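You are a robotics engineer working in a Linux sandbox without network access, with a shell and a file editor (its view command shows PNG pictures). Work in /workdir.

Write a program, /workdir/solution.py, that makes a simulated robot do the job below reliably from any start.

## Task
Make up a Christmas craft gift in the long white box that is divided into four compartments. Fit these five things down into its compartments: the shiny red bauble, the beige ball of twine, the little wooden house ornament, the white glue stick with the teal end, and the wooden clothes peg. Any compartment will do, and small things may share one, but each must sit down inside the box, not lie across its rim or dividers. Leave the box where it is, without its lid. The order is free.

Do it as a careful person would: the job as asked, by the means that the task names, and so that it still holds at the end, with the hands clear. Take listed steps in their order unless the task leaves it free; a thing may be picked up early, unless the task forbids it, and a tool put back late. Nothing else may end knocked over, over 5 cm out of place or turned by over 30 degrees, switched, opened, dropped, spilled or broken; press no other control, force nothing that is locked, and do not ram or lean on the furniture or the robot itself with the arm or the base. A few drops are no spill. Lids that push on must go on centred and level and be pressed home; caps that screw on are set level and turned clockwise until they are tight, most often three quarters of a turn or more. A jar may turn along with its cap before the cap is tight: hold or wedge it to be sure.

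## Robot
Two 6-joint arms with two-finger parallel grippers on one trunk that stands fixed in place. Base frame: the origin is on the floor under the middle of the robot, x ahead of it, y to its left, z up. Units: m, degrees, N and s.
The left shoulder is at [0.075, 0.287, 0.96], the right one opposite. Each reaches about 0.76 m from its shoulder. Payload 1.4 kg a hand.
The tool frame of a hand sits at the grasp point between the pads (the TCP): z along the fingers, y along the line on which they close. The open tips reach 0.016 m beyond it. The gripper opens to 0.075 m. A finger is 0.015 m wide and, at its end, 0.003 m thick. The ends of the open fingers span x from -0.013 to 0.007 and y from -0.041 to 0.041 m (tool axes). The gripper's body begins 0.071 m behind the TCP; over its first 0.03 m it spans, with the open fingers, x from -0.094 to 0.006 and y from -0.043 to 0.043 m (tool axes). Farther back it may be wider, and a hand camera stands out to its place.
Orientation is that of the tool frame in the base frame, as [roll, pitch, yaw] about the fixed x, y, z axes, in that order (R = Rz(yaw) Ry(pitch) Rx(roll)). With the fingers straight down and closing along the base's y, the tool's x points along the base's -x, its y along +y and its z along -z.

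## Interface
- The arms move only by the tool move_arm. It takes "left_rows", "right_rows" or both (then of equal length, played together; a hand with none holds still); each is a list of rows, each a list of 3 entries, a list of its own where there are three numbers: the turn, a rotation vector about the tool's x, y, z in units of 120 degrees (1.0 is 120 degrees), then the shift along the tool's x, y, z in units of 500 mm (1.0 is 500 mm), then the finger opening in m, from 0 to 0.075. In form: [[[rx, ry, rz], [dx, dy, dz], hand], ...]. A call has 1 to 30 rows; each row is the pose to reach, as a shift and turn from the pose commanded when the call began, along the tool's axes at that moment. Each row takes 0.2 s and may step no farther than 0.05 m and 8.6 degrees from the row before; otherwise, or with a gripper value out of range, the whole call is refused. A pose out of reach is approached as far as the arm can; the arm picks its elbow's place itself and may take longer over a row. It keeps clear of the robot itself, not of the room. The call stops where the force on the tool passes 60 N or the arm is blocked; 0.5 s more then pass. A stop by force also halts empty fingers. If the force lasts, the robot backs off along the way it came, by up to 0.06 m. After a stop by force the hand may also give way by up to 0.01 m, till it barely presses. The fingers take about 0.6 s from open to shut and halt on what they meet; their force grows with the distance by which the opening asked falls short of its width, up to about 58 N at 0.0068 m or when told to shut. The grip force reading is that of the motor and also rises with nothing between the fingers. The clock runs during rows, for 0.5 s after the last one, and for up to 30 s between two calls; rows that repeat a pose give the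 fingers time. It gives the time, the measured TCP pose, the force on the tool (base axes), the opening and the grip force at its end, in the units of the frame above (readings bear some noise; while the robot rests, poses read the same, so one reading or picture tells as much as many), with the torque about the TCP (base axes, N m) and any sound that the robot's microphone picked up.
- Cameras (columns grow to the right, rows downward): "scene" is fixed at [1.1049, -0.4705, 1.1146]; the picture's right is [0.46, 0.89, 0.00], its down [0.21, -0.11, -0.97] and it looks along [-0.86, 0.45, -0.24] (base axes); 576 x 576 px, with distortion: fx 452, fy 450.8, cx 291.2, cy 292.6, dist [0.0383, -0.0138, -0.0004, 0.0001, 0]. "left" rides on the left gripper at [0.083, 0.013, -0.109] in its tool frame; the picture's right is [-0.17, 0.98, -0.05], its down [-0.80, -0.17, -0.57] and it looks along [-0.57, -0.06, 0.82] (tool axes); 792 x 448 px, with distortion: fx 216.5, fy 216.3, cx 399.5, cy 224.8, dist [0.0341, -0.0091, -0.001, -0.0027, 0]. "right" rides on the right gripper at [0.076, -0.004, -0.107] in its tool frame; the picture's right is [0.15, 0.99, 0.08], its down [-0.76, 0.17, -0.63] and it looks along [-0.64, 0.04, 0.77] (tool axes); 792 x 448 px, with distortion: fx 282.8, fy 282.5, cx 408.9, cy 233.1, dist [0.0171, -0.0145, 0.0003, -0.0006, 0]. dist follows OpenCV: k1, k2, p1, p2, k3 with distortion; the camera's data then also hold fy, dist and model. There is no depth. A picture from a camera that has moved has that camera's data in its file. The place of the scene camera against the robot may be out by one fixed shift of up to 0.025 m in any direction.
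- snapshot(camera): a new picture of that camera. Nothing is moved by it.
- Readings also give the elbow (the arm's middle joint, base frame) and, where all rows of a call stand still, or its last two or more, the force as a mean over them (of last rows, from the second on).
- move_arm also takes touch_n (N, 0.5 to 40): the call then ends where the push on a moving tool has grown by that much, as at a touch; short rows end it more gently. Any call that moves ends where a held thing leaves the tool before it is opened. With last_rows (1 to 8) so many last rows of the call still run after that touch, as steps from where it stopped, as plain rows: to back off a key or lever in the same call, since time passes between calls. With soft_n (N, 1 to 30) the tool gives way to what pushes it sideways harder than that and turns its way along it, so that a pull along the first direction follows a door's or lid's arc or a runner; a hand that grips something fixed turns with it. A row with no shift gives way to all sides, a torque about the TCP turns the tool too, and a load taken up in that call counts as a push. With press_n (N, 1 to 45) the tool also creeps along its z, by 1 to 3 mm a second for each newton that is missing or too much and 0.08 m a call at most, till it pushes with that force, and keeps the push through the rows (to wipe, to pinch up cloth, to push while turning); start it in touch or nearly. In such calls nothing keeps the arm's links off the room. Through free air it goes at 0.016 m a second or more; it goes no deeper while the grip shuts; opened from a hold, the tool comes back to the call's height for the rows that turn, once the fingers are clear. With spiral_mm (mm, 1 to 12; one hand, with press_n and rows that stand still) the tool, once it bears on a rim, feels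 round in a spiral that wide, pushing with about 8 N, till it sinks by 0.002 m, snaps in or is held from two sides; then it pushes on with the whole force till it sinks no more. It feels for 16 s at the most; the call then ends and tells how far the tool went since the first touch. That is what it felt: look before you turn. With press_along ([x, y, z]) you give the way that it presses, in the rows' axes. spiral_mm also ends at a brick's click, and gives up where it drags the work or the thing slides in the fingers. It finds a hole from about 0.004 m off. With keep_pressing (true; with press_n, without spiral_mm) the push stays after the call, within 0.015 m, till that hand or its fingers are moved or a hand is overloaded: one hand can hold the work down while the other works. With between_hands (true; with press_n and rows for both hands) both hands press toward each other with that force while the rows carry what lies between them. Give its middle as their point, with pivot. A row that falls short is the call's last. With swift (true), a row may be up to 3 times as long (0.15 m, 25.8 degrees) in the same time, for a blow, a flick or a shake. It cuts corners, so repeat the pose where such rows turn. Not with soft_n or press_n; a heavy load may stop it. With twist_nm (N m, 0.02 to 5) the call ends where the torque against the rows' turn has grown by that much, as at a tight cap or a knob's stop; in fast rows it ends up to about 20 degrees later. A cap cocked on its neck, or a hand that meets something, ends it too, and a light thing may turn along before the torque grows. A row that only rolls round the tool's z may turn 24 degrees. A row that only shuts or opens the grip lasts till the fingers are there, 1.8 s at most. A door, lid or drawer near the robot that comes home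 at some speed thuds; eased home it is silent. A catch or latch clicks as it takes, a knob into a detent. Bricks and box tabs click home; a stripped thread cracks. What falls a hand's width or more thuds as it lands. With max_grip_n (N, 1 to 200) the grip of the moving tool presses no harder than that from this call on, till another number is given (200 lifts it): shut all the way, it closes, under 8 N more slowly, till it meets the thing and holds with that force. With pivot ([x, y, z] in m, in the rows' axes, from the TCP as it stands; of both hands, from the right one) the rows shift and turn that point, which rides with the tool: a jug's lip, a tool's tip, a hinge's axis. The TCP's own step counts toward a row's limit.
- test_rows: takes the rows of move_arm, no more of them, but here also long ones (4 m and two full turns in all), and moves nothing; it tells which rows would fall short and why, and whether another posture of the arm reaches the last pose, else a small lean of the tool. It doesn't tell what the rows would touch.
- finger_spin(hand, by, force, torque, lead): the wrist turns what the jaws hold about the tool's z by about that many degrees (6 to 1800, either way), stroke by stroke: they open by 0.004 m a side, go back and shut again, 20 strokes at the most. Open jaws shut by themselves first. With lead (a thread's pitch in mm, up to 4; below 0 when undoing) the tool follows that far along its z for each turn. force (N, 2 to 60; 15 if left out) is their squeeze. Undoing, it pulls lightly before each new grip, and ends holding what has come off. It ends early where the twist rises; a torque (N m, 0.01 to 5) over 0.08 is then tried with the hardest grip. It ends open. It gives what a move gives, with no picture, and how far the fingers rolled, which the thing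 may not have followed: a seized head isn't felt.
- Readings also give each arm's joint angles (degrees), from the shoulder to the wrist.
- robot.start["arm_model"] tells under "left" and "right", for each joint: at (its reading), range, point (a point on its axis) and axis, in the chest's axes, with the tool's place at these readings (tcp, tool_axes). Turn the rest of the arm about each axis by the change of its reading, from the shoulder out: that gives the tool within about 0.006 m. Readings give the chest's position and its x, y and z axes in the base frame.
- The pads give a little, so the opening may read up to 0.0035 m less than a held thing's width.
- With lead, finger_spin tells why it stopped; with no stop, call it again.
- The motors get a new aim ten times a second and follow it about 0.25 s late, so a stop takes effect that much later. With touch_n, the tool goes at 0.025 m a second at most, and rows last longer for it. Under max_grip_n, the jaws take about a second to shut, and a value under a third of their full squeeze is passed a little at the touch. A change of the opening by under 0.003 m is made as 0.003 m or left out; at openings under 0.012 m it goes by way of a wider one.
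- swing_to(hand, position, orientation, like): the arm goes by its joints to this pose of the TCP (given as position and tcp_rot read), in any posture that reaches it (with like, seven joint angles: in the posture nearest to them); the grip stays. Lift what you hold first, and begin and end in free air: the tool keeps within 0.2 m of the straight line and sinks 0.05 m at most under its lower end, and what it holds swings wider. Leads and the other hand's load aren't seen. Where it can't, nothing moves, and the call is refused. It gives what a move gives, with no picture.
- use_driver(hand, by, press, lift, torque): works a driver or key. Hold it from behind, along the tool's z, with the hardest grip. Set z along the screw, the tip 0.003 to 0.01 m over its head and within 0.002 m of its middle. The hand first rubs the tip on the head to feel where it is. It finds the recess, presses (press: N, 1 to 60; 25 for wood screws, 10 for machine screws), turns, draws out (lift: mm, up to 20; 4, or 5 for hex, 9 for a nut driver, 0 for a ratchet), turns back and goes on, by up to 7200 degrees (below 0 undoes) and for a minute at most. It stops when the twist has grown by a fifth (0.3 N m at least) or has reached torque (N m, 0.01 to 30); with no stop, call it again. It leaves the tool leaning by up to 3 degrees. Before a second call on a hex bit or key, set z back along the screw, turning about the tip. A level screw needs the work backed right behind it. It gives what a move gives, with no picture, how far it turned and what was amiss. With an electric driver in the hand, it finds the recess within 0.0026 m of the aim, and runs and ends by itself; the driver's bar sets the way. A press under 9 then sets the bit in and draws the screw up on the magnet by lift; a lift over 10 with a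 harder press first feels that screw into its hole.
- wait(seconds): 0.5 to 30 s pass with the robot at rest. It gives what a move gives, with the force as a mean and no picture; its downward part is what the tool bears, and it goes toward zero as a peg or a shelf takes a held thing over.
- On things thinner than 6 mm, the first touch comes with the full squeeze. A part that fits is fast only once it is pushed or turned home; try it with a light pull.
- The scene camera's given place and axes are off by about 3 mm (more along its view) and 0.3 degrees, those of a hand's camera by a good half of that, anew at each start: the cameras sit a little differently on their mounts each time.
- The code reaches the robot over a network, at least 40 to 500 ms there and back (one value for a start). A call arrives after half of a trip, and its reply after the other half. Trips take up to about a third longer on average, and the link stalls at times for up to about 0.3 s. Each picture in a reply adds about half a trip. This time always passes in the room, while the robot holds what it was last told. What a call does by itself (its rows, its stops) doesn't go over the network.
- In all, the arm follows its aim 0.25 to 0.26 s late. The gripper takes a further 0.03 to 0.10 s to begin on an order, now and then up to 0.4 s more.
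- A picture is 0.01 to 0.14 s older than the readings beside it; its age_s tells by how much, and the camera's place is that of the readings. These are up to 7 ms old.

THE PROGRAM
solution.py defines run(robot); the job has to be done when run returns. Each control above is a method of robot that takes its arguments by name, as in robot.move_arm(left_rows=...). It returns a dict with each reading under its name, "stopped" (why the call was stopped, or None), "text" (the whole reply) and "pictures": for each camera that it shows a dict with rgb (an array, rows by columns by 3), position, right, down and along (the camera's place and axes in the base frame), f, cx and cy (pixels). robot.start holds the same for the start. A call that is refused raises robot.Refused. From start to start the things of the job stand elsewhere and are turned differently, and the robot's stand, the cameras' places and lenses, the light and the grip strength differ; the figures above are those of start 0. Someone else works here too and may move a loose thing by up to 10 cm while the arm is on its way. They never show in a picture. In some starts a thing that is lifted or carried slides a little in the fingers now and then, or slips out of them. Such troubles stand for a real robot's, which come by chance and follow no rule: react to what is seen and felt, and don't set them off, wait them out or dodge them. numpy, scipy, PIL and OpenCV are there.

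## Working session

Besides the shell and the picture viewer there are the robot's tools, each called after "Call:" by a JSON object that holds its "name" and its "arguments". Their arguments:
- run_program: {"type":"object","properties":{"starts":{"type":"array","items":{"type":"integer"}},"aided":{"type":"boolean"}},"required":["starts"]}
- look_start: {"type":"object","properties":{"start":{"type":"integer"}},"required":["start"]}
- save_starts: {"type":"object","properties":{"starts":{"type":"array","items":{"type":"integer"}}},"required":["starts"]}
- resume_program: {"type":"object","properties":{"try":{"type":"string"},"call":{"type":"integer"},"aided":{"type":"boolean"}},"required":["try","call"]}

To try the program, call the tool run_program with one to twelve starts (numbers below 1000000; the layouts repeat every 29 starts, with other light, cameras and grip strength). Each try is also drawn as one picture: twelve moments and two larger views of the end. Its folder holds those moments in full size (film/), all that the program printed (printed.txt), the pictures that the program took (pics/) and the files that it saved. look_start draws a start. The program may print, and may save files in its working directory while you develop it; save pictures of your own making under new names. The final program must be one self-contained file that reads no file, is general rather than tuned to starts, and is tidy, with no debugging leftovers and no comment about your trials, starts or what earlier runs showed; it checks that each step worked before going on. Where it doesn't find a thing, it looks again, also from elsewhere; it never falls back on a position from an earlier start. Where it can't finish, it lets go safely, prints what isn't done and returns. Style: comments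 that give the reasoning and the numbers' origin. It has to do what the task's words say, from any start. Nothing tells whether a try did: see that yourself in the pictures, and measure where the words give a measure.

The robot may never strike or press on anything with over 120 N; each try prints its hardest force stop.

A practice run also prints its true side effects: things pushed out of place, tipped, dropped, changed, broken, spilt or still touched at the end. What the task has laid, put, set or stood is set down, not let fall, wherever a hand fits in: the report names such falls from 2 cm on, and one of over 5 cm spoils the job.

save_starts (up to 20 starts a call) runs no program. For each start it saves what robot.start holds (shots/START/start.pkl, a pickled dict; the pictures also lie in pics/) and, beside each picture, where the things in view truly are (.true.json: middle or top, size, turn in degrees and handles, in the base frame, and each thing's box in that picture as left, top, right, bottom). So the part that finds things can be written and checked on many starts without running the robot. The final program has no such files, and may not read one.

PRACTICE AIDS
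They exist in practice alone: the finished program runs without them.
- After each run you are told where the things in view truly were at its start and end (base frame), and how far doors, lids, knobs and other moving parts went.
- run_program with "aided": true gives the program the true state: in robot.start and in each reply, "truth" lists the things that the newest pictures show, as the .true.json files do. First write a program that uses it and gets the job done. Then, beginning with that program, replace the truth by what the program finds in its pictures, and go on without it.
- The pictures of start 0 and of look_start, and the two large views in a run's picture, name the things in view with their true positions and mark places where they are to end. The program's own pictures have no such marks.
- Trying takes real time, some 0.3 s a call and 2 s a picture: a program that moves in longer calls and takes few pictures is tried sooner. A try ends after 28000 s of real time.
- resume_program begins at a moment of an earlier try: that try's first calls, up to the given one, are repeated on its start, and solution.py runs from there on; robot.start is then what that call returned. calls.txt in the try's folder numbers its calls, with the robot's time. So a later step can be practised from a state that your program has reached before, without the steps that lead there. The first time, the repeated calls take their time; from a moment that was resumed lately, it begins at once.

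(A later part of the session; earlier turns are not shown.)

```bash
cd /workdir && cat parts/10_kin.py parts/20_shape.py parts/25_things.py
```

```text
from collections import Counter, namedtuple
from contextlib import suppress

import cv2
import numpy as np
from scipy.spatial import ConvexHull
from scipy.spatial.transform import Rotation

# ------------------------------------------------------------------ geometry

MM = 0.001
DEG = np.pi / 180
UP = np.array([0.0, 0.0, 1.0])
RANDOM = np.random.default_rng(0)


def turn(vector):
    """Rotation matrix (or a stack of them) of a rotation vector in radians."""
    return Rotation.from_rotvec(vector).as_matrix()


def turn_vector(matrix):
    return Rotation.from_matrix(matrix).as_rotvec()


def about(axis, angle):
    """Rotation about coordinate axis 0, 1 or 2; the angle may be an array."""
    angle = np.asarray(angle, float)
    i, j = (axis + 1) % 3, (axis + 2) % 3
    matrix = np.zeros(angle.shape + (3, 3))
    matrix[..., axis, axis] = 1
    matrix[..., i, i] = matrix[..., j, j] = np.cos(angle)
    matrix[..., j, i] = np.sin(angle)
    matrix[..., i, j] = -np.sin(angle)
    return matrix


def pose(rotation=np.eye(3), place=(0, 0, 0)):
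    """A 4 x 4 pose, or a stack of them."""
    rotation, place = np.asarray(rotation, float), np.asarray(place, float)
    matrix = np.zeros(np.broadcast_shapes(rotation.shape[:-2], place.shape[:-1]) + (4, 4))
    matrix[..., :3, :3], matrix[..., :3, 3], matrix[..., 3, 3] = rotation, place, 1
    return matrix


def inverse(matrix):
    back = np.swapaxes(matrix[..., :3, :3], -1, -2)
    return pose(back, -(back @ matrix[..., :3, 3:])[..., 0])


def apply(matrix, points):
    """Points (n, 3) moved by a pose, or by each pose of a stack."""
    return points @ np.swapaxes(matrix[..., :3, :3], -1, -2) + matrix[..., None, :3, 3]


def shifted(matrix, shift):
    return pose(matrix[..., :3, :3], matrix[..., :3, 3] + shift)


def twist(six):
    """The pose of a shift (first three numbers) and a rotation vector."""
    return pose(turn(six[..., 3:]), six[..., :3])


def untwist(matrix):
    return np.concatenate([matrix[..., :3, 3], turn_vector(matrix[..., :3, :3])], -1)


def norm(vectors):
    return np.linalg.norm(vectors, axis=-1)


def unit(vectors):
    return vectors / np.maximum(norm(vectors), 1e-9)[..., None]


def wrap(angle):
    return (angle + np.pi) % (2 * np.pi) - np.pi


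# ---------------------------------------------------------------- kinematics
# Lengths and ranges are those of robot.start["arm_model"]. The six joints are
# kept in radians, in the right arm's sense, with the fifth at 0 when straight.

SIDE = {"left": 1, "right": -1}
SHOULDER_OUT, UPPER_ARM, FOREARM, WRIST_LINK = 0.02, 0.2639, 0.2523, 0.0738
ELBOW_STRAIGHT = 13.83 * DEG
WRIST_TO_TCP = np.array([0.044, 0.0, 0.1667])
# Each joint's axis, and the way from it to the next one.
LINKS = [(2, (SHOULDER_OUT, 0, 0)), (1, UPPER_ARM * UP),
         (1, about(1, -ELBOW_STRAIGHT) @ UP * FOREARM), (1, WRIST_LINK * UP),
         (0, (0, 0, 0)), (2, WRIST_TO_TCP)]
JOINT_LOW = np.array([-148, -88, 14, -88, -88, -118]) * DEG
JOINT_HIGH = np.array([148, 118, 175, 88, 88, 118]) * DEG


def arm_base(hand):
    return np.array([0.06, 0.3 * SIDE[hand], 0.96])


def read_pose(reply, hand):
    angles = np.array(reply[hand + "_tcp_rot"]) * DEG
    return pose(Rotation.from_euler("xyz", angles).as_matrix(), reply[hand + "_position"])


def forward(hand, joints, flaws=np.zeros((7, 6))):
    """Tool pose of joint angles (..., 6). `flaws` are twists of the base and of each link."""
    base, *links = np.moveaxis(twist(flaws.reshape(-1, 6)).reshape(*flaws.shape[:-1], 4, 4), -3, 0)
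    tool = shifted(base, arm_base(hand))
    for (axis, length), flaw, angle in zip(LINKS, links, np.moveaxis(joints, -1, 0)):
        tool = tool @ pose(about(axis, angle)) @ (flaw @ pose(place=length))
    return tool


def backward(hand, tool):
    """Elbow-up joint angles of tool poses (..., 4, 4). Beyond reach the elbow
    comes out straight, which joint_room reports as no room."""
    rotation = tool[..., :3, :3]
    wrist = tool[..., :3, 3] - rotation @ WRIST_TO_TCP - arm_base(hand)
    heading = np.arctan2(wrist[..., 1], wrist[..., 0])
    rest = about(2, -heading) @ rotation
    pitch = np.arctan2(rest[..., 0, 2], rest[..., 2, 2]) % (2 * np.pi)
    side = -np.arcsin(np.clip(rest[..., 1, 2], -1, 1))
    roll = np.arctan2(rest[..., 1, 0], rest[..., 1, 1])
    out = norm(wrist[..., :2]) - SHOULDER_OUT - WRIST_LINK * np.sin(pitch)
    up = wrist[..., 2] - WRIST_LINK * np.cos(pitch)
    cosine = (out ** 2 + up ** 2 - UPPER_ARM ** 2 - FOREARM ** 2) / (2 * UPPER_ARM * FOREARM)
    bend = np.arccos(np.clip(cosine, -1, 1))
    shoulder = np.arctan2(out, up) - np.arctan2(FOREARM * np.sin(bend),
                                                UPPER_ARM + FOREARM * np.cos(bend))
    elbow = bend + ELBOW_STRAIGHT
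    return np.stack([heading, shoulder, elbow, pitch - shoulder - elbow, side, roll], -1)


def burden(joints):
    """How hard the arm's weight bears on joints 2 to 5; the links get lighter outward."""
    slopes = np.cumsum(joints[..., 1:4], -1) - [0, ELBOW_STRAIGHT, 0]
    return np.concatenate([np.sin(slopes) @ [[1, 0, 0], [0.6, 0.6, 0], [0.15, 0.15, 1]],
                           0.5 * np.sin(joints[..., 4:5]) * np.cos(slopes[..., 2:])], -1)


def joint_room(joints):
    """The angle by which the most cramped joint is short of its end."""
    return np.minimum(joints - JOINT_LOW, JOINT_HIGH - joints).min(-1)


# -------------------------------------------------------------------- shapes

class Solid:
    """A convex part: its corners, its faces' planes and points along its edges.

    An edge shows where it is the part's outline. With `creases`, a sharp edge
    also shows between two visible faces.
    """

    def __init__(self, corners, spacing=5 * MM, creases=False, drawn=True):
        hull = ConvexHull(corners)
        self.corners = hull.points[hull.vertices]
        self.planes = np.unique(hull.equations.round(6) + 0.0, axis=0)
        rows = [np.zeros((0, 13))]
        for face, neighbours in enumerate(hull.neighbors if drawn else ()):
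            for k, other in enumerate(neighbours):
                one, two = hull.equations[[face, other], :3]
                if other > face and one @ two < 0.9999:
                    a, b = hull.points[np.delete(hull.simplices[face], k)]
                    count = max(1, round(norm(b - a) / spacing))
                    step = (b - a) / count
                    sharp = creases and one @ two < np.cos(35 * DEG)
                    rows += [np.r_[a + (i + 0.5) * step, step, one, two, sharp]
                             for i in range(count)]
        self.edges = np.vstack(rows)

    def distance(self, points):
        """Signed distance to the nearest face's plane; never more than the true one."""
        return (points @ self.planes[:, :3].T + self.planes[:, 3]).max(-1)

    def hides(self, points, eye):
        """Which points lie behind this part, seen from `eye`."""
        start = points @ self.planes[:, :3].T + self.planes[:, 3] + 0.2 * MM
        rate = (eye - points) @ self.planes[:, :3].T
        crossing = -start / np.where(rate == 0, 1e-12, rate)
        enter = np.where(rate < 0, crossing, 0).max(-1)
        leave = np.where(rate >= 0, crossing, 1).min(-1)
        return np.maximum(enter, 0) < leave


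class Shape:
    """A thing as a union of convex parts, in its own frame."""

    def __init__(self, *parts):
        self.parts = parts
        self.corners = np.vstack([part.corners for part in parts])
        self.edges = np.vstack([part.edges for part in parts])
        self.owner = np.concatenate([[k] * len(part.edges) for k, part in enumerate(parts)])

    def distance(self, points):
        return np.min([part.distance(points) for part in self.parts], 0)

    def hides(self, points, eye):
        return np.any([part.hides(points, eye) for part in self.parts], 0)

    def outline(self, eyes):
        """The edge points seen from each of `eyes`: eye's index, edge point's index."""
        points, one, two = self.edges[:, :3], self.edges[:, 6:9], self.edges[:, 9:12]
        first = eyes @ one.T > (points * one).sum(-1)
        second = eyes @ two.T > (points * two).sum(-1)
        which, edge = np.nonzero((first != second) | (first & (self.edges[:, 12] > 0)))
        for k, part in enumerate(self.parts):
            hidden = self.owner[edge] != k
            hidden[hidden] = part.hides(points[edge[hidden]], eyes[which[hidden]])
            which, edge = which[~hidden], edge[~hidden]
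        return which, edge


def block(x, y, z, **options):
    """A cuboid from its ranges in mm."""
    return Solid(np.array([(a, b, c) for a in x for b in y for c in z]) * MM, **options)


def turned(profile, sides=24, axis=2, **options):
    """A body of revolution from (radius, height) pairs in mm."""
    angles = np.arange(sides) * 2 * np.pi / sides
    corners = [(r * np.cos(a), r * np.sin(a), h) for r, h in profile for a in angles]
    return Solid(np.roll(corners, axis + 1, 1) * MM, **options)


def prism(outline, span, axis=2, **options):
    """A flat part: an outline in mm, drawn out along an axis."""
    corners = [np.insert(np.array(corner, float), axis, end) for corner in outline for end in span]
    return Solid(np.array(corners) * MM, **options)


def ring(a, b, count):
    angles = np.arange(count) * 2 * np.pi / count
    return np.c_[a * np.cos(angles), b * np.sin(angles)]


class Thing:
    """What is known of a thing beforehand (mm, degrees). It is gripped at its frame's origin.

    body, trim: convex parts; the body is gripped and searched for, the trim sticks out of it.
    bulk, loop: balls (x, y, z, radius) that fill the room which body and trim need.
    rests:      the ways it can lie, as (axis, angle, headings worth telling apart).
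    colours:    for each colour, points that show it.
    outline:    the score that its outline gets in a good picture.
    flats:      the directions across which the pads can hold it; none if any will do.
    bite:       how far the fingertips should reach past its origin, at the least.
    slide:      how far from its origin the grip may be, along x and (pads across y) up z.
    sway:       by how much it may be turned about its x, y and z when it is set down.
    force:      of the grip, in N; 20 is ample for things of under 100 g.
    """

    def __init__(self, name, body, bulk, rests, colours, outline, sway,
                 trim=(), loop=(), flats=(), bite=8, slide=(0, 0, 0), force=20):
        self.name, self.outline, self.force = name, outline, force
        self.body, self.shape = Shape(*body), Shape(*body, *trim)
        self.bulk, self.loop = np.array(bulk) * MM, np.reshape(loop, (-1, 4)) * MM
        self.balls = np.vstack([self.bulk, self.loop])
        self.colours = {colour: np.array(points) * MM for colour, points in colours.items()}
        self.flats = np.reshape([flats, np.negative(flats)], (-1, 3))
        self.bite, self.slide, self.sway = bite * MM, np.array(slide) * MM, np.array(sway) * DEG
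        self.rests = []
        for axis, angle, headings in rests:
            rest = pose(about(axis, angle * DEG))
            rest[2, 3] = -apply(rest, self.body.corners)[:, 2].min()
            self.rests.append(pose(about(2, np.arange(headings) * 2 * np.pi / headings)) @ rest)


# All sizes were measured off calibrated pictures of the things.
GABLE = np.array([(19.5, -28), (28.8, 1.4), (-1, 30.7), (-19.6, 6), (-19.5, -28)])
HOUSE_LOOP = np.array([(0, 30), (9, 37), (13.5, 44), (12, 52), (7, 60), (0, 65)])
BAUBLE_LOOP = np.array([(34, 0), (40, 8), (47, 14.5), (57, 13.5), (66, 8), (74, 0)])
TWINE_HALF = np.array([(32.5, 0), (31.9, 15), (30, 24.5), (25.2, 30.2)])
PEG_HALF = np.array([(-36, 6.6), (-36, 5.2), (-5, 0.6), (36, 0.6), (36, 5.5)])
CORE = np.vstack([np.eye(3), -np.eye(3)])

BAUBLE = Thing(
    "red bauble",
    body=[turned(27.85 * ring(1, 1, 48)[np.arange(-11, 12, 2)], spacing=9 * MM)],
    trim=[turned([(5.7, 26), (5.7, 32)], sides=10, axis=0, spacing=2 * MM),
          prism([*BAUBLE_LOOP, *BAUBLE_LOOP * (1, -1)], (-0.1, 0.1), spacing=3 * MM)],
    bulk=[(0, 0, 0, 27.5)],
    loop=[(28, 0, 0, 6.5)] + [(x, s * y, 0, 1.5) for x, y in BAUBLE_LOOP[1:] for s in (1, -1)],
    rests=[(1, 0, 1)], colours={"red": 18 * CORE}, outline=0.45, sway=(70, 45, 45))
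TWINE = Thing(
    "ball of twine",
    body=[turned([*TWINE_HALF, *TWINE_HALF * (1, -1)], sides=20),
          turned([(5.7, 30.3), (5.7, 30.4)], sides=12)],
    bulk=[(x, y, z, 12) for x, y in ring(18.5, 18.5, 12) for z in (-17.5, 17.5)],
    force=35,  # it only just fits, and a brush with a divider must not turn it in the pads
    rests=[(1, 0, 1), (1, 90, 24)], colours={"wound": 18 * CORE}, outline=0.3,
    sway=(15, 15, 15), flats=[(x, y, 0) for x, y in ring(1, 1, 120)[:60]])
HOUSE = Thing(
    "wooden house",
    body=[prism(GABLE, (-11.5, 11.5), axis=1, creases=True),
          prism(ring(6, 9.5, 12) + (0.3, -13), (-12.2, -12), axis=1)],
    trim=[prism([*HOUSE_LOOP, *HOUSE_LOOP * (-1, 1)], (-2.1, -1.9), axis=0, spacing=3 * MM)],
    bulk=([(x, y, z, 5) for x, z in 0.87 * GABLE for y in (-7, 7)]
          + [(x, 0, z, 12) for x, z in ((-8, -16), (9, -16), (-8, 3), (15, 0), (0, 14))]),
    loop=[(-2, s * y, z, 1.5) for y, z in HOUSE_LOOP[1:] for s in (1, -1)],
    rests=[(0, 0, 36), (0, 90, 36), (0, -90, 36), (1, -90, 36), (1, 72.5, 36)],
    colours={"wood": CORE * (12, 5, 8) + (2, 0, 7)}, outline=0.36,
    sway=(8, 10, 8), flats=[(0, 1, 0), (1, 0, 0)], slide=(10, 0, 15))
GLUE = Thing(
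    "glue stick",
    body=[turned([(12.4, -47.5), (12.4, 47.5)], sides=16, axis=0)],
    bulk=[(x, 0, 0, 12.5) for x in np.linspace(-38, 38, 7)],
    rests=[(1, 0, 60)],
    colours={"teal": [(x, 0, 0) for x in (33, 37, 40, 43)],
             "white": [(x, 0, 0) for x in (-20, -14, -8, -2)]}, outline=0.45,
    sway=(60, 20, 20), flats=[(0, y, z) for y, z in ring(1, 1, 120)[:60]], slide=(15, 0, 0))
PEG = Thing(
    "clothes peg",
    body=[prism(PEG_HALF * (1, side), (-4, 4)) for side in (1, -1)],
    bulk=[(x, 0, 1, 6) for x in np.linspace(-33, 33, 9)],
    rests=[(0, 0, 72), (0, 90, 72)],
    colours={"wood": [(x, y, 2) for x in (-12, 20, 28) for y in (-3.5, 3.5)],
             "spring": [(-2, 0, 4)], "slit": [(x, 0, 4) for x in (-20, -14, 10, 12)]},
    outline=0.18, sway=(45, 25, 25), flats=[(0, 1, 0), (0, 0, 1)], bite=2, slide=(12, 0, 0))
THINGS = PEG, GLUE, BAUBLE, TWINE, HOUSE  # the lowest first: they are least in the fingers' way

# The box's frame: the origin under its middle, on the table, x along its length.
BOX_X, BOX_Y, BOX_TOP, WALL, FLOOR = 135, 64.7, 65.5, 1.6, 4
DIVIDER_PITCH, DIVIDER_TOP, DIVIDER = 67, 57, 2.2
BOX = Shape(
    *[block((-BOX_X, BOX_X), (s * BOX_Y, s * (BOX_Y - WALL)), (0, BOX_TOP), spacing=8 * MM)
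      for s in (1, -1)],
    *[block((s * BOX_X, s * (BOX_X - WALL)), (-BOX_Y, BOX_Y), (0, BOX_TOP), spacing=8 * MM)
      for s in (1, -1)],
    *[block((x - DIVIDER / 2, x + DIVIDER / 2), (WALL - BOX_Y, BOX_Y - WALL),
            (WALL, DIVIDER_TOP), spacing=8 * MM) for x in (-DIVIDER_PITCH, 0, DIVIDER_PITCH)],
    block((-BOX_X, BOX_X), (-BOX_Y, BOX_Y), (0, WALL), drawn=False))

WIDEST = 75 * MM
# A finger is a wedge. Its sections in mm: (tool z, back x, front x, thickness).
FINGER = [(16, -8, 6.2, 1.6), (-12, -30, 6.7, 5.5), (-40, -52, 5.7, 17.8), (-54, -96, 5.7, 23)]


def finger_section(section, gap, side):
    z, back, front, thickness = section
    return np.array([(x, side * (gap / MM / 2 + 0.5 + y), z)
                     for x in (back, front) for y in (0, thickness)]) * MM


def gripper_shape(gap):
    """The gripper as its own camera sees it; only the fingers' lower parts have edges."""
    parts = [block((-90, 6), (-gap / MM / 2 - 25, gap / MM / 2 + 25), (-75, -61), drawn=False),
             block((-90, 0), (-50, 50), (-140, -70), drawn=False)]
    for side in (1, -1):
        sections = [finger_section(s, gap, side) for s in FINGER + [(-66, -96, 5.7, 23)]]
        for k, (low, high) in enumerate(zip(sections, sections[1:])):
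            part = Solid(np.vstack([low, high]), 2 * MM, drawn=k < 2)
            edges = part.edges
            part.edges = edges[((edges[:, 5] != 0) | (edges[:, 2] > 0)) & (edges[:, 0] > -40 * MM)]
            parts.append(part)
    return Shape(*parts)


def gripper_balls():
    """The shut gripper's balls, and by how much of the gap each moves along y."""
    rows = []
    levels, backs, fronts, thicks = np.array(FINGER[::-1]).T
    for z in np.linspace(15, -54, 12):
        back, front = np.interp(z, levels, backs), np.interp(z, levels, fronts)
        thick = np.interp(z, levels[[0, -1]], thicks[[0, -1]])  # its back meets a wall as if straight
        spots = [(back, 1), (front, 1)] + [(x, thick) for x in np.linspace(back, front, 4)]
        rows += [(x, side * y, z, 1, side / 2) for x, y in spots for side in (1, -1)]
    rows += [(x, side * 12, -68, 16, side / 2) for x in (-82, -44, -6) for side in (1, -1)]
    rows += [(x, y, -86, 24, 0) for x in (-76, -12) for y in (-25, 25)]  # the body
    rows += [(-44, 0, z, 42, 0) for z in (-115, -145, -175)]  # motor and wrist
    rows += [(90, 0, -124, 17, 0), (55, 0, -124, 15, 0), (20, 0, -120, 15, 0)]  # the camera
    rows = np.array(rows, np.float32)
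    return rows[:, :4] * MM, rows[:, 4:] * np.float32([0, 1, 0, 0])


GRIPPER, GRIPPER_PARTING = gripper_balls()


def balls_at(where, balls):
    balls = np.float32(np.broadcast_to(balls, where.shape[:-2] + balls.shape[-2:]))
    return np.concatenate([apply(np.float32(where), balls[..., :3]), balls[..., 3:]], -1)


def gripper_at(tool, gap):
    gap = np.float32(np.minimum(gap, WIDEST))
    return balls_at(tool, GRIPPER + gap[..., None, None] * GRIPPER_PARTING)
```

```bash
cd /workdir && cat parts/50_calib.py parts/60_arm.py
```

```text
# --------------------------------------------------------------- calibration

class Calibration:
    """Where the hands, their cameras and the box truly are.

    The hands lie centimetres and degrees from where they are read, but for steady
    reasons: each link sits a little askew and sags, and so does the camera's mount.
    A Kalman filter learns these flaws from every picture of the box and of the fingers.
    """

    # An arm's flaws: the twists (mm, degrees) of its base, its six links and the camera's
    # mount, and the sag of joints 2 to 5. Their spreads were fitted to pictures of the box.
    ARM_SPREAD = np.r_[np.ravel(np.repeat([MM, DEG], 3) * [
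        (6, 6, 6, 0.7, 0.7, 0.7), (0.5, 0.5, 0.5, 0.1, 0.1, 0.1), (2, 2, 2, 0.2, 0.3, 0.2),
        (2, 2, 2, 0.2, 0.3, 0.2), (1, 1, 1, 0.4, 2.3, 0.4), (0.5, 0.5, 0.5, 1.4, 0.1, 0.1),
        (0.7, 0.7, 0.7, 0.1, 0.1, 2.4), (2.5, 2.5, 2.5, 0.25, 0.25, 0.25)]),
        np.array([0.25, 0.25, 0.5, 0.6]) * DEG]
    USUAL = np.r_[np.zeros(4), -1.1, np.zeros(43), 0.5, 0.15, 0.9, 0.8] * DEG
    PART = {"left": np.arange(52), "right": np.arange(52, 104), "box": np.arange(104, 108)}
    SCATTER = 0.7, 0.1  # mm and degrees that differ from picture to picture
    SURPRISE = 22  # chi-square of six numbers that chance passes once in a thousand

    def __init__(self, start):
        self.mount = {hand: inverse(read_pose(start, hand)) @ View(start["pictures"][hand]).pose
                      for hand in SIDE}
        # The box (x, y, z, heading) is somewhere ahead, on a top of a desk's height.
        self.state = np.r_[self.USUAL, self.USUAL, 0.55, 0, 0.76, 0]
        self.spread = np.diag(np.r_[self.ARM_SPREAD, self.ARM_SPREAD, 0.3, 0.3, 0.015, 3] ** 2)

    def values(self, part, state=None):
        return (self.state if state is None else state)[..., self.PART[part]]

    def box(self, state=None):
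        values = self.values("box", state)
        return pose(about(2, values[..., 3]), values[..., :3])

    def tool(self, hand, joints, state=None):
        """The true tool pose at joint readings."""
        flaws, _, sag = np.split(self.values(hand, state), [42, 48], -1)
        return forward(hand, joints + (sag * burden(joints)) @ np.eye(4, 6, 1),
                       flaws.reshape(*flaws.shape[:-1], 7, 6))

    def joints(self, hand, tool, rounds=3):
        """The joint readings at which the tool truly has this pose."""
        joints = backward(hand, tool)
        for _ in range(rounds):
            joints = backward(hand, tool @ inverse(self.tool(hand, joints)) @ forward(hand, joints))
        return joints

    def eye(self, hand, state=None):
        """The camera's pose in the tool's frame."""
        return self.mount[hand] @ twist(self.values(hand, state)[..., 42:48])

    def camera(self, view, state=None):
        return self.tool(view.hand, view.joints, state) @ self.eye(view.hand, state)

    def box_from(self, view):
        """The box's pose in a view's camera frame, as a function of the state."""
        return lambda state: inverse(self.camera(view, state)) @ self.box(state)

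    def loosen_box(self, shift, angle):
        """Allow for the box having slid by about so many mm and degrees."""
        index = self.PART["box"]
        self.spread[index, index] += np.array([shift * MM, shift * MM, 0, angle * DEG]) ** 2

    def loosen_arm(self, hand, share):
        """Give the flaws of the arm's base and links back a share of their spread."""
        index = self.PART[hand][:42]
        self.spread[index, index] += (share * self.ARM_SPREAD[:42]) ** 2

    def linearised(self, predict, state):
        """A predicted pose, the rates of its twist by the state, and its own scatter."""
        poses = predict(state + 1e-6 * np.eye(len(state) + 1, len(state), -1))
        rates = untwist(inverse(poses[0]) @ poses[1:]).T / 1e-6
        return poses[0], rates, covariance(*self.SCATTER, inverse(poses[0]))

    def doubt(self, predict):
        _, rates, scatter = self.linearised(predict, self.state)
        return rates @ self.spread @ rates.T + scatter

    def learn(self, predict, seen, known):
        """Take in a pose seen with the information `known`, unless it is unbelievable."""
        state = self.state
        for _ in range(4):
            expected, rates, scatter = self.linearised(predict, state)
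            miss = untwist(inverse(expected) @ seen) + rates @ (state - self.state)
            doubt = rates @ self.spread @ rates.T + scatter + 2 * np.linalg.inv(known + np.eye(6))
            gain = np.linalg.solve(doubt, rates @ self.spread).T
            state = self.state + gain @ miss
        if miss @ np.linalg.solve(doubt, miss) > self.SURPRISE:
            return False
        self.state, self.spread = state, self.spread - gain @ doubt @ gain.T
        return True

    def sight_fingers(self, view):
        """Learn the camera's mount from the outline of the fingers."""
        view.pose = self.eye(view.hand)
        fingers = gripper_shape(view.gap)
        shifts = grid(*[np.arange(-9, 9.1, 0.75) * MM] * 3)
        where = pose(place=shifts[view.match(fingers, pose()[None], shifts, 1.2)[0].argmax()])
        where, known = fit([view], fingers, where, covariance(3, 0.25, view.pose),
                           (2, 1.5, 1, 1), pose())
        return self.learn(lambda state: inverse(self.eye(view.hand, state)),
                          inverse(view.pose) @ where, known)

    def sight_box(self, view, others=()):
        """Learn from the box's outline about where it is expected. True if it is there,
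        False if it is not, None if too little of it is in sight to tell."""
        view.pose, box = self.camera(view), self.box()
        if view.match(BOX, box[None], others=others)[1] < 0.2:
            return None
        self.loosen_arm(view.hand, 0.05)  # the flaws are not all there is: old pictures fade
        doubt = 2 * self.doubt(self.box_from(view)) + covariance(np.array([1, 1, 0]), 0.2)
        best = fit_box(view, box[None], doubt, box, others)
        if best.clarity < BOX_CLEAR:
            doubt += covariance(5, 0.5)
            poses = box @ twist(RANDOM.multivariate_normal(np.zeros(6), doubt / 2, 300))
            starts = likeliest(view, poses, grid(*[np.arange(-3, 4) * 5 * MM] * 2, [0]), 5)
            farther = fit_box(view, starts, doubt, box, others)
            best = farther if farther.score > 1.15 * best.score else best
        sighting = self.box_from(view), best.seen, best.known
        learnt = best.clarity > BOX_FAINT and self.learn(*sighting)
        if not learnt and best.clarity > BOX_CLEAR and best.score > 0.12:
            # So clear a sight is right: either the box has slid or the filter is too sure.
            self.loosen_box(8, 3)
            self.loosen_arm(view.hand, 0.4)
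            learnt = self.learn(*sighting)
        view.pose = self.camera(view)
        return bool(learnt)

    def find_box(self, views, others=()):
        """Search views for the box anywhere in reach; the fullest sight of it counts."""
        fits = []
        for view in views:
            view.pose = self.camera(view)
            height = self.box()[2, 3]
            middles = grid(np.arange(0.38, 0.76, 0.09), np.arange(-0.27, 0.28, 0.09),
                           height + np.array([-15, 0, 15]) * MM)
            headings = pose(about(2, np.arange(0, 180, 5) * DEG))
            poses = np.concatenate([shifted(headings, middle) for middle in middles])
            starts = likeliest(view, poses, grid(*[np.arange(-7, 8) * 6 * MM] * 2, [0]), 10)
            fits.append((fit_box(view, starts, covariance(20, 4), None, others), view))
            if fits[-1][0].score > BOX_CLEAR:
                break
        best, view = max(fits, key=lambda pair: pair[0].score)
        if best.clarity < BOX_FAINT or best.score < BOX_FAINT / 2:
            return False
        # The box looks the same turned by half a turn: keep the nearer heading.
        flipped = (view.pose @ best.seen)[:3, 0] @ self.box()[:3, 0] < 0
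        self.loosen_box(100, 45)
        half_turn = pose(about(2, np.pi * flipped))
        if not self.learn(lambda state: self.box_from(view)(state) @ half_turn,
                          best.seen, best.known):
            return False
        return any([self.sight_box(other, others) for other in views if other is not view])

    def locate_box(self, views, others):
        """Learn from views of the box: where it was last seen, or else wherever it is."""
        known = self.spread[-1, -1] < (10 * DEG) ** 2
        sights = [self.sight_box(view, others) for view in views if known]
        return sights.count(True) > sights.count(False) or self.find_box(views, others)


# ---------------------------------------------------------------------- arms

TRAVEL_HEIGHT = 115 * MM  # the house's loop, the highest thing in reach, ends at 95 mm
EMPTY_GAP = 4 * MM  # the thinnest thing, the peg, keeps the pads 7 mm apart or more


class Setback(Exception):
    """A step did not go as planned: the hand has to come clear and look again."""


def within_reach(joints):
    """Room (radians) that a posture leaves. A nearly straight elbow follows badly, so
    it counts as ending 10 degrees early."""
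    return np.minimum(joint_room(joints), joints[..., 2] - JOINT_LOW[2] - 10 * DEG)


def pointing(hand, place, tilt, heading):
    """A tool pose with the fingers down, tilted away from the arm's base (degrees)."""
    out = np.arctan2(*(place - arm_base(hand)).T[1::-1])
    return pose(about(2, out) @ about(1, np.pi - tilt * DEG) @ about(2, out - heading * DEG), place)


def drawn_back(tool, rise):
    """A tool pose raised along the pads' plane, so that they pass what lies between them."""
    way = UP - tool[:3, 1] * tool[2, 1]
    return shifted(tool, way * rise / way[2])


class Arm:
    """One arm, moved by true tool poses.

    `goal` is the posture last wanted, `aim` the one commanded for it and `joints` the one
    read. Friction holds each joint a little behind its aim, on the side that it came from
    (`drag`, -1 to 1). What error is left at the tool, `trim` learns and makes good.
    """

    FRICTION = np.array([0.22, 0.5, 0.4, 0.3, 0.18, 0.2]) * DEG  # the measured lag
    PLAY = np.array([0.1, 0, 0, 0, 0, 0]) * DEG  # the part of it that only pictures show

    def __init__(self, robot, hand, calibration):
        self.robot, self.hand, self.calibration = robot, hand, calibration
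        self.drag, self.trim, self.opening = np.zeros(6), np.zeros(3), WIDEST
        self.note(robot.start)
        self.aim = self.goal = self.joints
        self.view = None  # the latest picture
        self.load = self.grasp = None  # the thing held, and its pose in the tool's frame

    def note(self, reply):
        self.joints = backward(self.hand, read_pose(reply, self.hand)) - self.PLAY * self.drag
        self.gap = reply[self.hand + "_finger_gap"]

    def tool(self):
        return self.calibration.tool(self.hand, self.joints)

    def posture(self, tool):
        """Joints for a tool pose; if that is too far, the hand tilts outward till it reaches."""
        out = unit(np.cross(tool[:3, 3] - arm_base(self.hand), UP))
        tilted = pose(turn(np.arange(60)[:, None] * DEG * out) @ tool[:3, :3], tool[:3, 3])
        joints = self.calibration.joints(self.hand, tilted)
        joints[:, 4:] = np.clip(joints[:, 4:], JOINT_LOW[4:] + DEG, JOINT_HIGH[4:] - DEG)
        return joints[np.minimum(within_reach(joints), 0).argmax()]

    def miss(self, tool):
        """The shift and the turn that would bring the hand to its posture for a tool pose."""
        here, there = forward(self.hand, np.array([self.joints, self.posture(tool)]))
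        return (there - here)[:3, 3], turn_vector(there[:3, :3] @ here[:3, :3].T)

    def send(self, aims, **options):
        """Command a run of postures, cut into rows of 40 mm and 8 degrees at most."""
        rows = [self.aim]
        for aim in aims:
            fine = forward(self.hand, np.linspace(rows[-1], aim, 21))
            steps = untwist(inverse(fine[:-1]) @ fine[1:])
            size = np.maximum(norm(steps[:, :3]) / 0.04, norm(steps[:, 3:]) / (8 * DEG)).max()
            rows += list(np.linspace(rows[-1], aim, int(20 * size) + 2)[1:])
        for first in range(0, len(rows) - 1, 30):
            batch = np.array(rows[first:first + 31])
            poses = forward(self.hand, batch)
            options[self.hand + "_rows"] = [
                [list(step[3:] / (120 * DEG)), list(step[:3] / 0.5), float(self.opening)]
                for step in untwist(inverse(poses[0]) @ poses[1:])]
            try:
                reply = self.robot.move_arm(**options)
            except self.robot.Refused as refusal:
                raise Setback(f"a move was refused: {refusal}") from None
            self.note(reply)
            short = reply["stopped"] or any("out of reach" in key for key in reply)
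            self.aim = self.joints if short else batch[-1]  # cut short, it holds where it is
            if self.load and self.gap < EMPTY_GAP:
                raise Setback("it slipped out of the fingers")
            if reply["stopped"]:
                raise Setback(f"the {self.hand} arm stopped: {reply['stopped']}")
            if short:
                return

    def follow(self, tools):
        """Move through some tool poses without a halt."""
        aims = []
        for tool in tools:
            goal = self.posture(shifted(tool, self.trim))
            self.drag = np.clip(self.drag + (goal - self.goal) / (0.25 * DEG), -1, 1)
            self.goal = goal
            lag = self.FRICTION * self.drag
            lag[1] *= burden(goal)[0]  # the shoulder's friction grows with its load
            aims.append(goal + lag)
        self.send(aims)

    def step(self, tool, gains=(0.4, 0.4, 0.6)):
        """Move to a nearby pose and learn from the shift that is left, which is returned.
        The soft joints press with 0.45 N a mm, so the trim's limit keeps any push light."""
        self.follow([tool])
        left = self.miss(tool)[0]
        self.trim = np.clip(self.trim + left * gains, -8 * MM, 8 * MM)
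        return left

    def line(self, goal, stride):
        """Poses on the straight way from here to a goal."""
        start = self.tool()
        way, swing = (goal - start)[:3, 3], turn_vector(goal[:3, :3] @ start[:3, :3].T)
        shares = np.linspace(0, 1, int(norm(way) / stride) + 2)[1:, None]
        return pose(turn(shares * swing) @ start[:3, :3], start[:3, 3] + shares * way)

    def lift(self, goal):
        self.follow(self.line(goal, 10 * MM))

    def lower(self, goal, stride=11 * MM):
        """Go down to a pose step by step. A hand that is held up eases off to a touch."""
        tools, free_trim = self.line(goal, stride), self.trim
        for k, tool in enumerate(tools, 1):
            slack = stride / (2 if k < len(tools) else 8)
            if not any(self.step(tool)[2] > -slack for _ in range(3)):
                self.trim = free_trim  # what was learnt while pushing would drag the box along
                self.follow([shifted(self.tool(), -3 * MM * UP)])
                return

    def above(self, tool, height):
        """This pose, raised as far as hand and load need to clear a height over the table."""
        for _ in range(3):
            reached = self.calibration.tool(self.hand, self.posture(tool))
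            balls = gripper_at(reached, self.gap)
            if self.load:
                balls = np.vstack([balls, balls_at(reached @ self.grasp, self.load.balls)])
            lack = self.calibration.box()[2, 3] + height - (balls[:, 2] - balls[:, 3]).min()
            tool = shifted(tool, max(lack, 0) * UP)
        return tool

    def rise(self):
        """Go straight up till hand and load are over everything."""
        high = self.above(self.tool(), TRAVEL_HEIGHT)
        if self.miss(high)[0][2] > 8 * MM:
            self.lift(high)

    def travel(self, goal):
        """Go over everything to a goal, or to the place above it."""
        self.rise()
        end = self.posture(self.above(goal, TRAVEL_HEIGHT))
        path = self.calibration.tool(self.hand, np.linspace(self.joints, end, 6)[1:])
        self.follow([self.above(tool, TRAVEL_HEIGHT) for tool in path])

    def reach(self, tool):
        """Go to a pose just over the things. True if the hand was nearly there."""
        shift, swing = self.miss(tool)
        if norm(shift[:2]) > 25 * MM or norm(swing) > 12 * DEG:
            self.travel(tool)
        self.lower(tool, 22 * MM)
        for _ in range(3):
            if norm(self.miss(tool)[0][:2]) > 1.2 * MM:
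                self.step(tool, (0.4, 0.4, 0))  # in height, friction would only make it hunt
        if norm(self.miss(tool)[0] * (1, 1, 0.5)) > 10 * MM:
            raise Setback("something is in the hand's way")
        return norm(shift[:2]) < 10 * MM and abs(shift[2]) < 25 * MM and norm(swing) < 8 * DEG

    def grip(self, opening, **options):
        self.opening = np.clip(opening, 0, WIDEST)
        self.send([self.aim] * 3, **options)

    def release(self, opening):
        with suppress(Setback):  # the robot stops a call in which it notices the load gone
            self.grip(opening)

    def look(self):
        """A picture from this hand, with the posture at which it was taken."""
        picture = self.robot.snapshot(camera=self.hand)["pictures"][self.hand]
        view = self.view = View(picture, self.hand, self.gap)
        read = view.pose @ inverse(self.calibration.mount[self.hand])
        view.joints = backward(self.hand, read) - self.PLAY * self.drag
        return view
```

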